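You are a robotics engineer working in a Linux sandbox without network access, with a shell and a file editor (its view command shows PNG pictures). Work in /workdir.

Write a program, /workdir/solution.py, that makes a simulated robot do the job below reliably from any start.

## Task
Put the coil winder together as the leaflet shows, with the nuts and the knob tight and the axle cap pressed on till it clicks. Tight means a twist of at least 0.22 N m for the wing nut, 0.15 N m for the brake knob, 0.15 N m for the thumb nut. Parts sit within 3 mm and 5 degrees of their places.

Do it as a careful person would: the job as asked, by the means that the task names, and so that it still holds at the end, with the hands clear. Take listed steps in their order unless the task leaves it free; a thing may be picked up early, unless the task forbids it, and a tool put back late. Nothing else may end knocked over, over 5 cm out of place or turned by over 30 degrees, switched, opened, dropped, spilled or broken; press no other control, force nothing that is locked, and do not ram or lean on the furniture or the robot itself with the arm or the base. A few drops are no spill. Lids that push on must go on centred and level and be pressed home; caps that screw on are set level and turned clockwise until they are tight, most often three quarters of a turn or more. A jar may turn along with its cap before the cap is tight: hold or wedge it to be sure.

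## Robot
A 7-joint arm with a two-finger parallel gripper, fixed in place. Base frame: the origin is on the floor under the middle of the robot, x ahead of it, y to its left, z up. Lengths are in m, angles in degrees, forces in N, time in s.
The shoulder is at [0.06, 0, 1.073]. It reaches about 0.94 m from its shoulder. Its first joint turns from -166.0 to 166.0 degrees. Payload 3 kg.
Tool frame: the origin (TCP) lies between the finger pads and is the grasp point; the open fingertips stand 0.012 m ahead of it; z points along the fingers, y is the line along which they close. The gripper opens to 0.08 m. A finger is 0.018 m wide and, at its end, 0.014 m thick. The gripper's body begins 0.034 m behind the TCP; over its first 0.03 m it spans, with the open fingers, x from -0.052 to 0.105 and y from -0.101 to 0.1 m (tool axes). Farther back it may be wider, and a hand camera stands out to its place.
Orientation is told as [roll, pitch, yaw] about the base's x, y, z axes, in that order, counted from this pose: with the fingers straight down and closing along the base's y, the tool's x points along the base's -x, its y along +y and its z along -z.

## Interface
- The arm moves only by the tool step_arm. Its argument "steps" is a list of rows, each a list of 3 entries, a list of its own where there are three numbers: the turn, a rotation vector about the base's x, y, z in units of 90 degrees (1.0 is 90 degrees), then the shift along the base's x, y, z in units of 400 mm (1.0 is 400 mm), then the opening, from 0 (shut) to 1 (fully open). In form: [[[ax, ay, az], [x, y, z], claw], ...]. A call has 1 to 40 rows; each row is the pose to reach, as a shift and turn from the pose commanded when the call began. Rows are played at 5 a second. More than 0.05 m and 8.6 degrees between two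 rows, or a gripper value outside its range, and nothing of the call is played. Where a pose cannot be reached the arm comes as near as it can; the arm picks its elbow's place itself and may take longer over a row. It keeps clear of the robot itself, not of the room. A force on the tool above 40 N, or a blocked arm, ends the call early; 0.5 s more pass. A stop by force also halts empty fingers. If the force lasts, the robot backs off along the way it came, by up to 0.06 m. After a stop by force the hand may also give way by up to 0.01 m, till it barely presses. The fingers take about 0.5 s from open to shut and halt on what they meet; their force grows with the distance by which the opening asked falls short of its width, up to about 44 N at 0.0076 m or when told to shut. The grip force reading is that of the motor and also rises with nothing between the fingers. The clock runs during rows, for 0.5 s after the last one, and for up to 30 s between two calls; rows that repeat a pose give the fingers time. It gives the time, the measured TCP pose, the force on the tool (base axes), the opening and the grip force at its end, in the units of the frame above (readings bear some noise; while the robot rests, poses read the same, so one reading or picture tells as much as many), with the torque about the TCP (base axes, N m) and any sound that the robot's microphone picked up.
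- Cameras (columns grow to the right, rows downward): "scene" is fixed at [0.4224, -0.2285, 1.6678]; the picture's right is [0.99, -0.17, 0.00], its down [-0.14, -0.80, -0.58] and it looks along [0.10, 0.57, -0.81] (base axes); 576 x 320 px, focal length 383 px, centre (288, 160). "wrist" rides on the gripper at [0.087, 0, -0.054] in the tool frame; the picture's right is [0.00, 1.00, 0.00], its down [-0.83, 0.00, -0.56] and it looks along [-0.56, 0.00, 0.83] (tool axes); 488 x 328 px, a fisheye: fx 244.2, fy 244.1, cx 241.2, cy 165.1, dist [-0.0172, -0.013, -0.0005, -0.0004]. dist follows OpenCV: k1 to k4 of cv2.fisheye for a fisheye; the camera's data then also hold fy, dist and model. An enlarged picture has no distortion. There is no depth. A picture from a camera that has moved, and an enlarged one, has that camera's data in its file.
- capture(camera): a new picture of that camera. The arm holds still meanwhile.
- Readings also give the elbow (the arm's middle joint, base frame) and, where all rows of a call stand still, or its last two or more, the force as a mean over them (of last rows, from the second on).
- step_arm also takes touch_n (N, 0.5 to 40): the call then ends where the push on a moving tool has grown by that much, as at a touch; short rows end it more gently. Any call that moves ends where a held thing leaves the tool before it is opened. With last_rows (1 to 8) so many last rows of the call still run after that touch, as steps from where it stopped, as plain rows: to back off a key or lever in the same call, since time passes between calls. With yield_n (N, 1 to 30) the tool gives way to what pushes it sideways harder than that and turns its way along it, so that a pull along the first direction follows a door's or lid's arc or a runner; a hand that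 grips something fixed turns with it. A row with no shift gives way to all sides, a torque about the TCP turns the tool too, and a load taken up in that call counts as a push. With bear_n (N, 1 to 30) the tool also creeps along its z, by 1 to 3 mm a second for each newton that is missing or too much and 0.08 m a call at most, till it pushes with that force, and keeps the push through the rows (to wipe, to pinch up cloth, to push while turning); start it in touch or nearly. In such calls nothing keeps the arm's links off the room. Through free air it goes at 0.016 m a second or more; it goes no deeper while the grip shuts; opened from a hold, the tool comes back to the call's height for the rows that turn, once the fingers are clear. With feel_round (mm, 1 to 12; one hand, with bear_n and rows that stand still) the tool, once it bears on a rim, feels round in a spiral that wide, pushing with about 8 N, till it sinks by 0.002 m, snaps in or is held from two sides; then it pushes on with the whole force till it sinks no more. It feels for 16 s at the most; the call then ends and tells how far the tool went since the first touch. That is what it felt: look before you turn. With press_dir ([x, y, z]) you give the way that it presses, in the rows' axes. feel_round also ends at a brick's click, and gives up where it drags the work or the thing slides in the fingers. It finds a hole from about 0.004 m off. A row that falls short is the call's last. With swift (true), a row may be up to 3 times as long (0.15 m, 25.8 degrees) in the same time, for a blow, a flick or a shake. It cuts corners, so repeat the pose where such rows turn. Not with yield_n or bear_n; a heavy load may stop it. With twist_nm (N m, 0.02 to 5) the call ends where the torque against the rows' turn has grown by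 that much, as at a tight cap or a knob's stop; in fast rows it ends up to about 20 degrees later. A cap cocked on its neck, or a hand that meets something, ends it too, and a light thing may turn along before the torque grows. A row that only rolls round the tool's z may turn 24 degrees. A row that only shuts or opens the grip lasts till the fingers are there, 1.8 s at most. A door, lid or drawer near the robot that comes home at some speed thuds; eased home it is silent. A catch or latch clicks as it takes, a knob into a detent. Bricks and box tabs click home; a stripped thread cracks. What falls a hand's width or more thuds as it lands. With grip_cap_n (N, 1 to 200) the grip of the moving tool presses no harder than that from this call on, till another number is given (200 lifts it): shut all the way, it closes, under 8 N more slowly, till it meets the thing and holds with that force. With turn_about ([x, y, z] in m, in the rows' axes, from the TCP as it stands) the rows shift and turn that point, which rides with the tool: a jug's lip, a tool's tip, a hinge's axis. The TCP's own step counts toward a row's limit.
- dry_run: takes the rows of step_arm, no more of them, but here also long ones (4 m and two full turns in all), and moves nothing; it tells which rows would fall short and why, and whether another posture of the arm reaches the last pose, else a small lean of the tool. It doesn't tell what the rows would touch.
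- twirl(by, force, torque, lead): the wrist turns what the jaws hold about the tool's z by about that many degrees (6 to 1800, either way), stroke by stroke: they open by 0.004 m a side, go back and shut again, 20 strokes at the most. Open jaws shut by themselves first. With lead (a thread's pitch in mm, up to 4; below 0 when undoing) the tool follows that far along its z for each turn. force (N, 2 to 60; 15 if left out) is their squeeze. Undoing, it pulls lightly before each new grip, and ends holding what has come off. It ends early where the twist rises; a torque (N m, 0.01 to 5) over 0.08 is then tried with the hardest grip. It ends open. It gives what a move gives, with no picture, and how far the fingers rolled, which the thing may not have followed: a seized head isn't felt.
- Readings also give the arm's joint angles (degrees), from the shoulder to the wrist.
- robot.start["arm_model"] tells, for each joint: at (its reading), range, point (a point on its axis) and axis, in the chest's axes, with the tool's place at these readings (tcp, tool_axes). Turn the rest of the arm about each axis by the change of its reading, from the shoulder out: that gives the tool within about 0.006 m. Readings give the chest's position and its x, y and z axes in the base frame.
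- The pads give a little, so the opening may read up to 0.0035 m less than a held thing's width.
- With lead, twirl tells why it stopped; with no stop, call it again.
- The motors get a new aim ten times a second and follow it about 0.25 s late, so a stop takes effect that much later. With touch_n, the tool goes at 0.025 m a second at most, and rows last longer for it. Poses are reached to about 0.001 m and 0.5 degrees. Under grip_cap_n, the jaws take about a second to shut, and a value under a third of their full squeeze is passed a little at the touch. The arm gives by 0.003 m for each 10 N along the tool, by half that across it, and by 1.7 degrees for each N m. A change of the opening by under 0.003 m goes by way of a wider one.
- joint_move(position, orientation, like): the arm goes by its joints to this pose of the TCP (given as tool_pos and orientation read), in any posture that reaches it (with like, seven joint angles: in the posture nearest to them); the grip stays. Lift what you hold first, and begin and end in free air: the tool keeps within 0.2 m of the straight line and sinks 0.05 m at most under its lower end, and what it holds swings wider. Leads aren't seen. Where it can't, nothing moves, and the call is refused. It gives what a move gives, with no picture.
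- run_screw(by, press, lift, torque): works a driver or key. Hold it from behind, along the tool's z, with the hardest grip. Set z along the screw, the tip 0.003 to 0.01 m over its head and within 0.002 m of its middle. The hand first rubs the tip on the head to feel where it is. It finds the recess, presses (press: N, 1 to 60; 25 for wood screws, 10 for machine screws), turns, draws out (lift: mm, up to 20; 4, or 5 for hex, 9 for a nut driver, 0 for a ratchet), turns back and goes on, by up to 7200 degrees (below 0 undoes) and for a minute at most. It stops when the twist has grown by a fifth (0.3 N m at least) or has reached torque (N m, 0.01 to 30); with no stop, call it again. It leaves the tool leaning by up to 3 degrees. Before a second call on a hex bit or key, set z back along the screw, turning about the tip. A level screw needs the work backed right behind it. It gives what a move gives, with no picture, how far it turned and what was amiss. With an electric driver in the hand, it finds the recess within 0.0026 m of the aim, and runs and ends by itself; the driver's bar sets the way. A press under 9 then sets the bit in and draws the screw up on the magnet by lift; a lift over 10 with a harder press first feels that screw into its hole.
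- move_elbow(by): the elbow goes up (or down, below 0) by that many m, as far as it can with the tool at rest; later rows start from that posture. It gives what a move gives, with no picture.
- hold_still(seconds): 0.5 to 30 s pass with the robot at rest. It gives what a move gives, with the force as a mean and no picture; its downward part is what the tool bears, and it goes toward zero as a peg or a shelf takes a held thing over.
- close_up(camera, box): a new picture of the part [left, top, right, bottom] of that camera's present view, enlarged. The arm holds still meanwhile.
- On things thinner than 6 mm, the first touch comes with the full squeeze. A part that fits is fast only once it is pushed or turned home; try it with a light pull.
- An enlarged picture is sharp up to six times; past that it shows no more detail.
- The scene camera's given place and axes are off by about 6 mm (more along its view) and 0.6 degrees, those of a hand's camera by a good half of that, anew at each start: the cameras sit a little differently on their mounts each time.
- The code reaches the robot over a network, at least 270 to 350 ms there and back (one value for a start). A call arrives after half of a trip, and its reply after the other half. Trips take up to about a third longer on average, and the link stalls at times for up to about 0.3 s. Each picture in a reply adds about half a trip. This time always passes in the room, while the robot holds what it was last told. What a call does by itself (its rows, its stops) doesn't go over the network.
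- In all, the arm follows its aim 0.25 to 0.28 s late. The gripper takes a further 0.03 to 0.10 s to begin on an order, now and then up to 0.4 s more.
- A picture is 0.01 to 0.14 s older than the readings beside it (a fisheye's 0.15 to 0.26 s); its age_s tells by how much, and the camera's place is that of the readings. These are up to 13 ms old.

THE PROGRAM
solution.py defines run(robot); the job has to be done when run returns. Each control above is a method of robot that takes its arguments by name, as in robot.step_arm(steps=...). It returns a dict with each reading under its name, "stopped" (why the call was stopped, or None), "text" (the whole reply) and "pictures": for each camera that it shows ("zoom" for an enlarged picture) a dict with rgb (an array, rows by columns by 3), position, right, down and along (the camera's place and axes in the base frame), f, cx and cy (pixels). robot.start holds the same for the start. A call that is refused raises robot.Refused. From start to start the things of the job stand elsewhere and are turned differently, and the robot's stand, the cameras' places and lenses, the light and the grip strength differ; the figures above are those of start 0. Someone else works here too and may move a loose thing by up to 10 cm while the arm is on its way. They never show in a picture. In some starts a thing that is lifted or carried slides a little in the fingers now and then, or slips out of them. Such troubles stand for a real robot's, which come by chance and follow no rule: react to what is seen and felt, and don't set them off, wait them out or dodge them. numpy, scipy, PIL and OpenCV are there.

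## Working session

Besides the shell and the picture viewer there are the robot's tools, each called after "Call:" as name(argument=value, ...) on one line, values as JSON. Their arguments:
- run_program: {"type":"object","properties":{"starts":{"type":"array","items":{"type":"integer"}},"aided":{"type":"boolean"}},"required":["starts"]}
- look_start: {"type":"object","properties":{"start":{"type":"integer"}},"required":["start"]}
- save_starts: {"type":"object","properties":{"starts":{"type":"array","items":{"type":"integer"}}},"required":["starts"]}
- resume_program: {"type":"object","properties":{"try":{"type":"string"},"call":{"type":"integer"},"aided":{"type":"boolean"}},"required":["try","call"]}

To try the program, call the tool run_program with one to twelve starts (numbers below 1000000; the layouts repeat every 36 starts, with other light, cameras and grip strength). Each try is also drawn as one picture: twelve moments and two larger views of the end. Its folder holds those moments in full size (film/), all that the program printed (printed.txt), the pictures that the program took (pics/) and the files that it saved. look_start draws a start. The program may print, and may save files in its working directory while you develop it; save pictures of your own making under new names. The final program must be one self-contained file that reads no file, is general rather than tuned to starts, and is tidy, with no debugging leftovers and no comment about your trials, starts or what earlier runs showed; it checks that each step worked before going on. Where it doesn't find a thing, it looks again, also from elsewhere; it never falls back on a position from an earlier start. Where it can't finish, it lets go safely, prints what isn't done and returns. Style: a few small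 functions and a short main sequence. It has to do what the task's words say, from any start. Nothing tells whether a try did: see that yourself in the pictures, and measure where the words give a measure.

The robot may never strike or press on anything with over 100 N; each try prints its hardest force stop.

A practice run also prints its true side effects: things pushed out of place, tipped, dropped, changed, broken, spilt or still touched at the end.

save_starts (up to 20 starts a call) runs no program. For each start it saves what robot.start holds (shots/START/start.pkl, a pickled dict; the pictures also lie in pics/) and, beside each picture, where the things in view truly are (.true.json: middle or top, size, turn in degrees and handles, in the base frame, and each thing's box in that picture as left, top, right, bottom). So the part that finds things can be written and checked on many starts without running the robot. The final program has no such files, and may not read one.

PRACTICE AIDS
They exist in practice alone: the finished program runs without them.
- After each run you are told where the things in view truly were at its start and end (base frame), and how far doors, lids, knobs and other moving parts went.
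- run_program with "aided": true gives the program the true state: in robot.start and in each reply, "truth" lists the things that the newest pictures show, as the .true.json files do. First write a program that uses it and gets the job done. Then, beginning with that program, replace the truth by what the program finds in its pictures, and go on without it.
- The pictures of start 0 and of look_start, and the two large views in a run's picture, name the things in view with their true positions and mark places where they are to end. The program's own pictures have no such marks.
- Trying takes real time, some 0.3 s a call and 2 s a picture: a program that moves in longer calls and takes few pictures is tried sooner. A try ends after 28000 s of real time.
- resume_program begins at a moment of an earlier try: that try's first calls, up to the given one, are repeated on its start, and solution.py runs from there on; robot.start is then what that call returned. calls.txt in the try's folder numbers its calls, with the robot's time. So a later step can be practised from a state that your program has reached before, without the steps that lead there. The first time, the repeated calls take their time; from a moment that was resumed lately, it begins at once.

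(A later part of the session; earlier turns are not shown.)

```bash
cd /workdir && md5sum solution.py old/solution045.py && wc solution.py && ls runs | tail -15 && tail -40 runs/045_start70/printed.txt && echo ------- && tail -40 runs/045_start106/printed.txt
```

```text
f5eb040d937a1b23098513a8f24428e1  solution.py
f5eb040d937a1b23098513a8f24428e1  old/solution045.py
 1598  9373 73451 solution.py
042_start34
043_start34
044_start34
045_start106
045_start424
045_start426
045_start427
045_start432
045_start433
045_start434
045_start435
045_start437
045_start438
045_start440
045_start70
The grooved roller: the fingers did not get hold of it.
The thumb nut is tight at 0.23 N m.
The thumb nut is tight at 0.24 N m.
The brake knob is tight at 0.28 N m.
The wing nut: it slipped out of the fingers.
The wing nut: the fingers cannot get at it.
The wing nut: the fingers cannot get at it.
The wing nut: the fingers cannot get at it.
The wing nut: the fingers cannot get at it.
The wing nut: the fingers cannot get at it.
The wing nut: the fingers cannot get at it.
The wing nut: the fingers cannot get at it.
The wing nut: the fingers cannot get at it.
Stopped: the wing nut could not be fitted. Not done: wing nut, hand wheel, axle cap, winding mandrel.
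-------
The grooved roller: it slipped out of the fingers.
The thumb nut is tight at 0.25 N m.
The thumb nut is tight at 0.27 N m.
The brake knob: it slipped out of the fingers.
The brake knob: it is not where it was seen.
The brake knob: it is not where it was seen.
The brake knob: it is not where it was seen.
The brake knob: it is not where it was seen.
The brake knob: it is not where it was seen.
The brake knob: it is not where it was seen.
The brake knob: it is not where it was seen.
The brake knob: it is not where it was seen.
Stopped: the brake knob could not be fitted. Not done: brake knob, cork disc, wire spool, wing nut, hand wheel, axle cap, winding mandrel.
```

View /workdir/runs/045_start70/film.png

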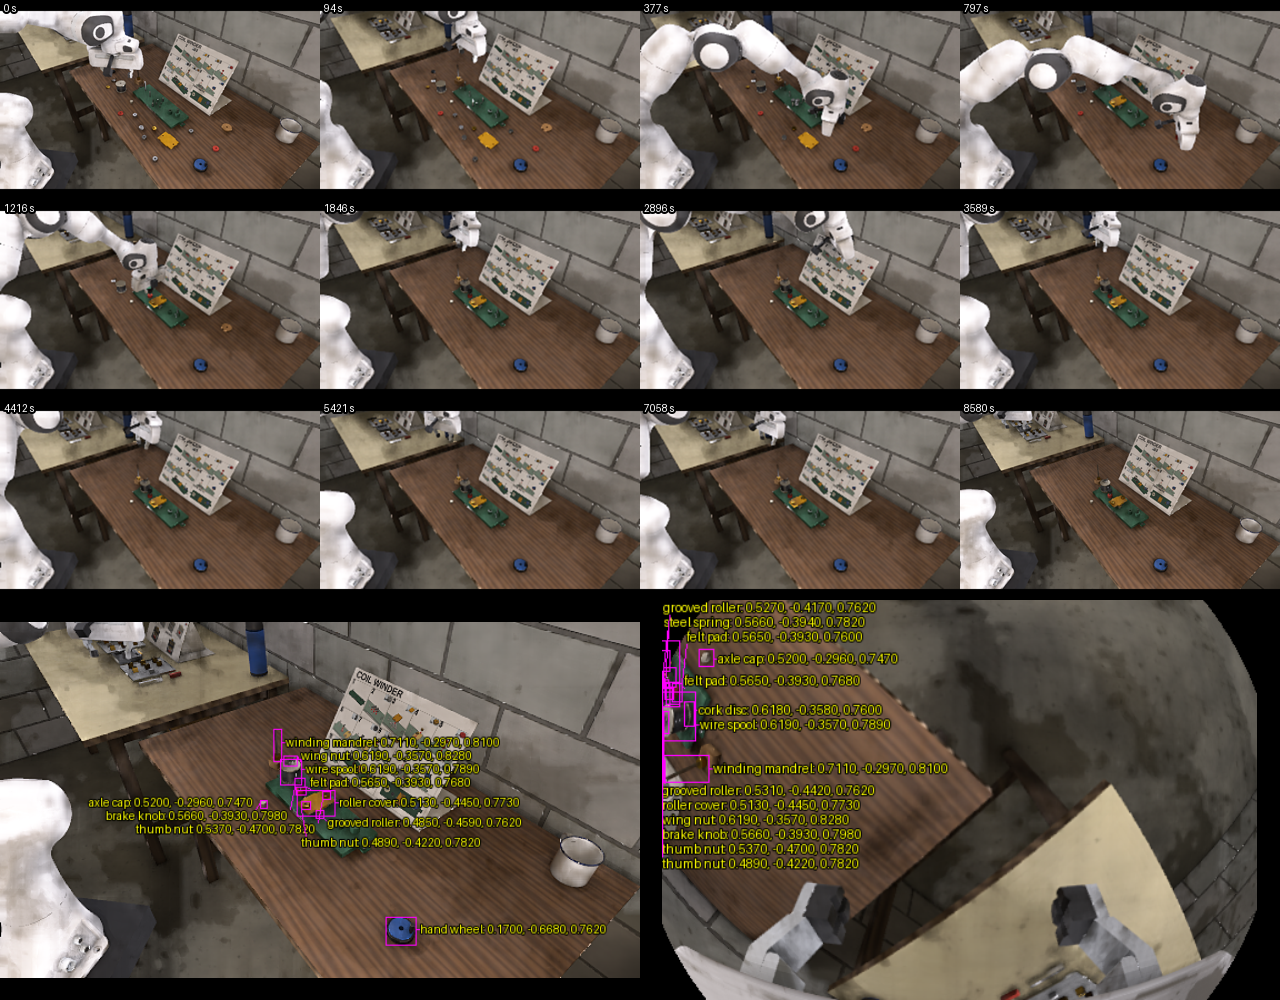

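View /workdir/runs/045_start106/film.png

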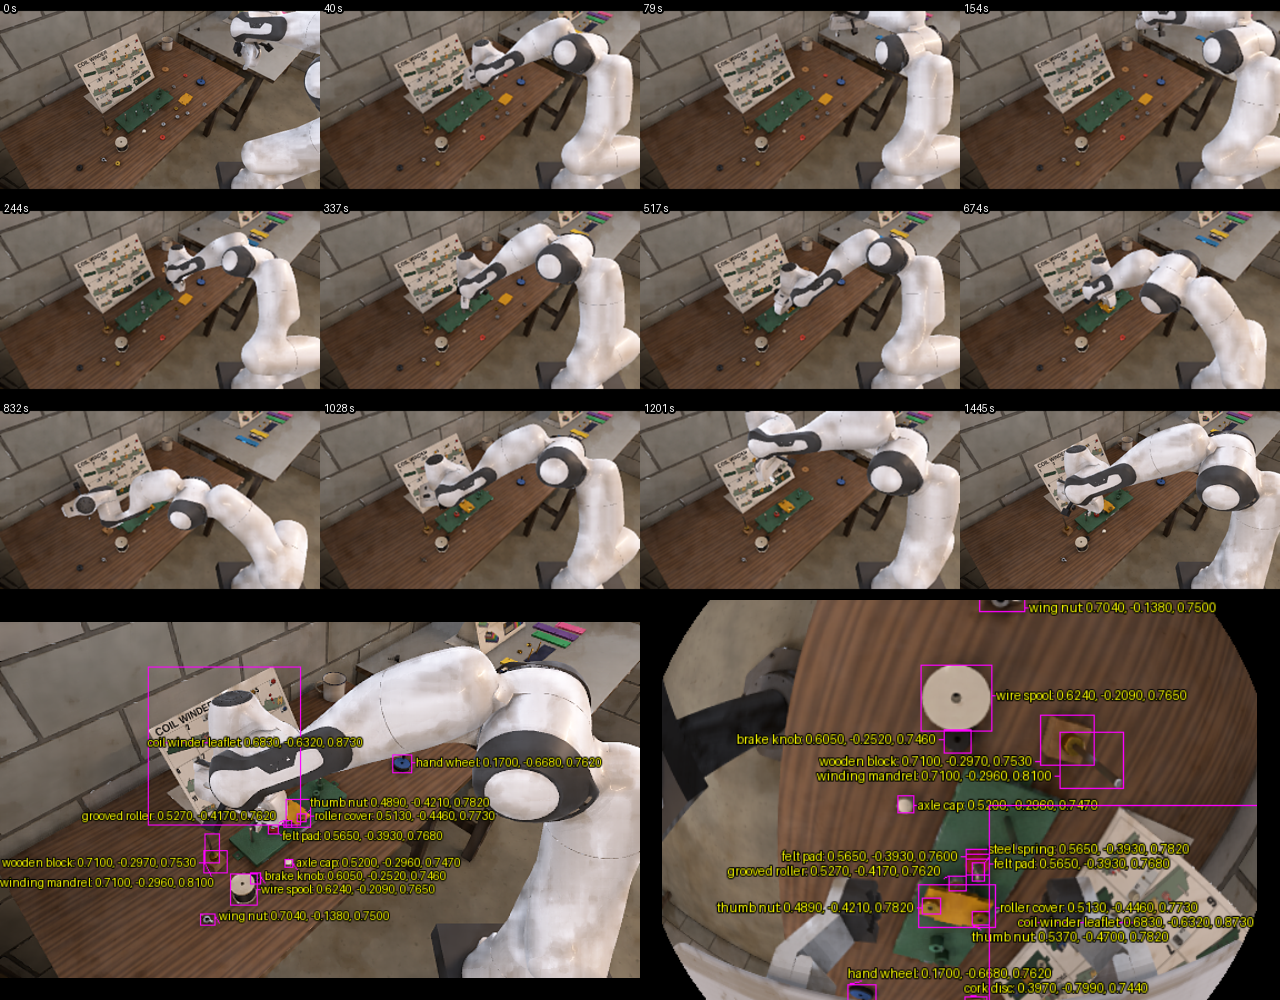

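```bash
cd /workdir && python3 -m py_compile solution.py && echo compiled; grep -nE "open\(|pickle|np\.(load|save)|imwrite|imread|truth|TODO|DEBUG|sleep" solution.py; grep -nE "^(import|from) " solution.py; for s in 424 426 427 432 433 434 435 437 438 440; do echo "== $s"; cat runs/045_start$s/printed.txt; done
```

```text
compiled
7:from contextlib import suppress
8:from dataclasses import dataclass, replace
9:from functools import cached_property
10:from itertools import chain, islice, product
12:import cv2
13:import numpy as np
14:from scipy.optimize import least_squares
15:from scipy.spatial.transform import Rotation
== 424
The thumb nut: it slipped out of the fingers.
The thumb nut is tight at 0.30 N m.
The thumb nut is tight at 0.25 N m.
The brake knob is tight at 0.31 N m.
The wing nut is tight at 0.34 N m.
The coil winder is put together.
== 426
The roller cover: it has slid in the fingers.
The thumb nut is tight at 0.34 N m.
The thumb nut is tight at 0.29 N m.
The steel spring: it has slid in the fingers.
While putting it down: it slipped out of the fingers.
The brake knob is tight at 0.30 N m.
The wing nut is tight at 0.40 N m.
The axle cap: it slipped out of the fingers.
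The coil winder is put together.
== 427
The grooved roller: the fingers did not get hold of it.
The roller cover: it has slid in the fingers.
The thumb nut: it has slid in the fingers.
The thumb nut is tight at 0.17 N m.
The thumb nut is tight at 0.18 N m.
The brake knob is tight at 0.27 N m.
The wing nut: it does not lie as it seemed to.
The wing nut is tight at 0.40 N m.
The coil winder is put together.
== 432
The grooved roller: the fingers did not get hold of it.
The roller cover: it has slid in the fingers.
The thumb nut is tight at 0.31 N m.
The thumb nut is tight at 0.25 N m.
The brake knob is tight at 0.25 N m.
The wing nut is tight at 0.31 N m.
The hand wheel: it does not lie as it seemed to.
The hand wheel: it does not lie as it seemed to.
The axle cap: it slipped out of the fingers.
The coil winder is put together.
== 433
The grooved roller: it slipped out of the fingers.
The thumb nut: it slipped out of the fingers.
The thumb nut is tight at 0.29 N m.
The thumb nut is tight at 0.26 N m.
The brake knob is tight at 0.28 N m.
The wing nut: it slipped out of the fingers.
The wing nut: it slipped out of the fingers.
The wing nut is tight at 0.34 N m.
The coil winder is put together.
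== 434
The thumb nut is tight at 0.25 N m.
The thumb nut is tight at 0.25 N m.
The brake knob is tight at 0.31 N m.
The wing nut: it does not lie as it seemed to.
The wing nut is tight at 0.39 N m.
The coil winder is put together.
== 435
The grooved roller: the fingers did not get hold of it.
The grooved roller: it slipped out of the fingers.
The thumb nut is tight at 0.23 N m.
The thumb nut is tight at 0.21 N m.
The brake knob is tight at 0.26 N m.
The wire spool: it slipped out of the fingers.
The wing nut is tight at 0.40 N m.
The coil winder is put together.
== 437
The grooved roller: the fingers did not get hold of it.
The thumb nut is tight at 0.25 N m.
The thumb nut is tight at 0.24 N m.
The brake knob is tight at 0.24 N m.
The wing nut is tight at 0.39 N m.
The coil winder is put together.
== 438
The grooved roller: it has slid in the fingers.
The thumb nut is tight at 0.25 N m.
The thumb nut is tight at 0.30 N m.
The brake knob is tight at 0.26 N m.
The wing nut is tight at 0.34 N m.
The coil winder is put together.
== 440
The thumb nut is tight at 0.24 N m.
The thumb nut is tight at 0.27 N m.
The brake knob is tight at 0.28 N m.
The wing nut is tight at 0.39 N m.
The coil winder is put together.
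```

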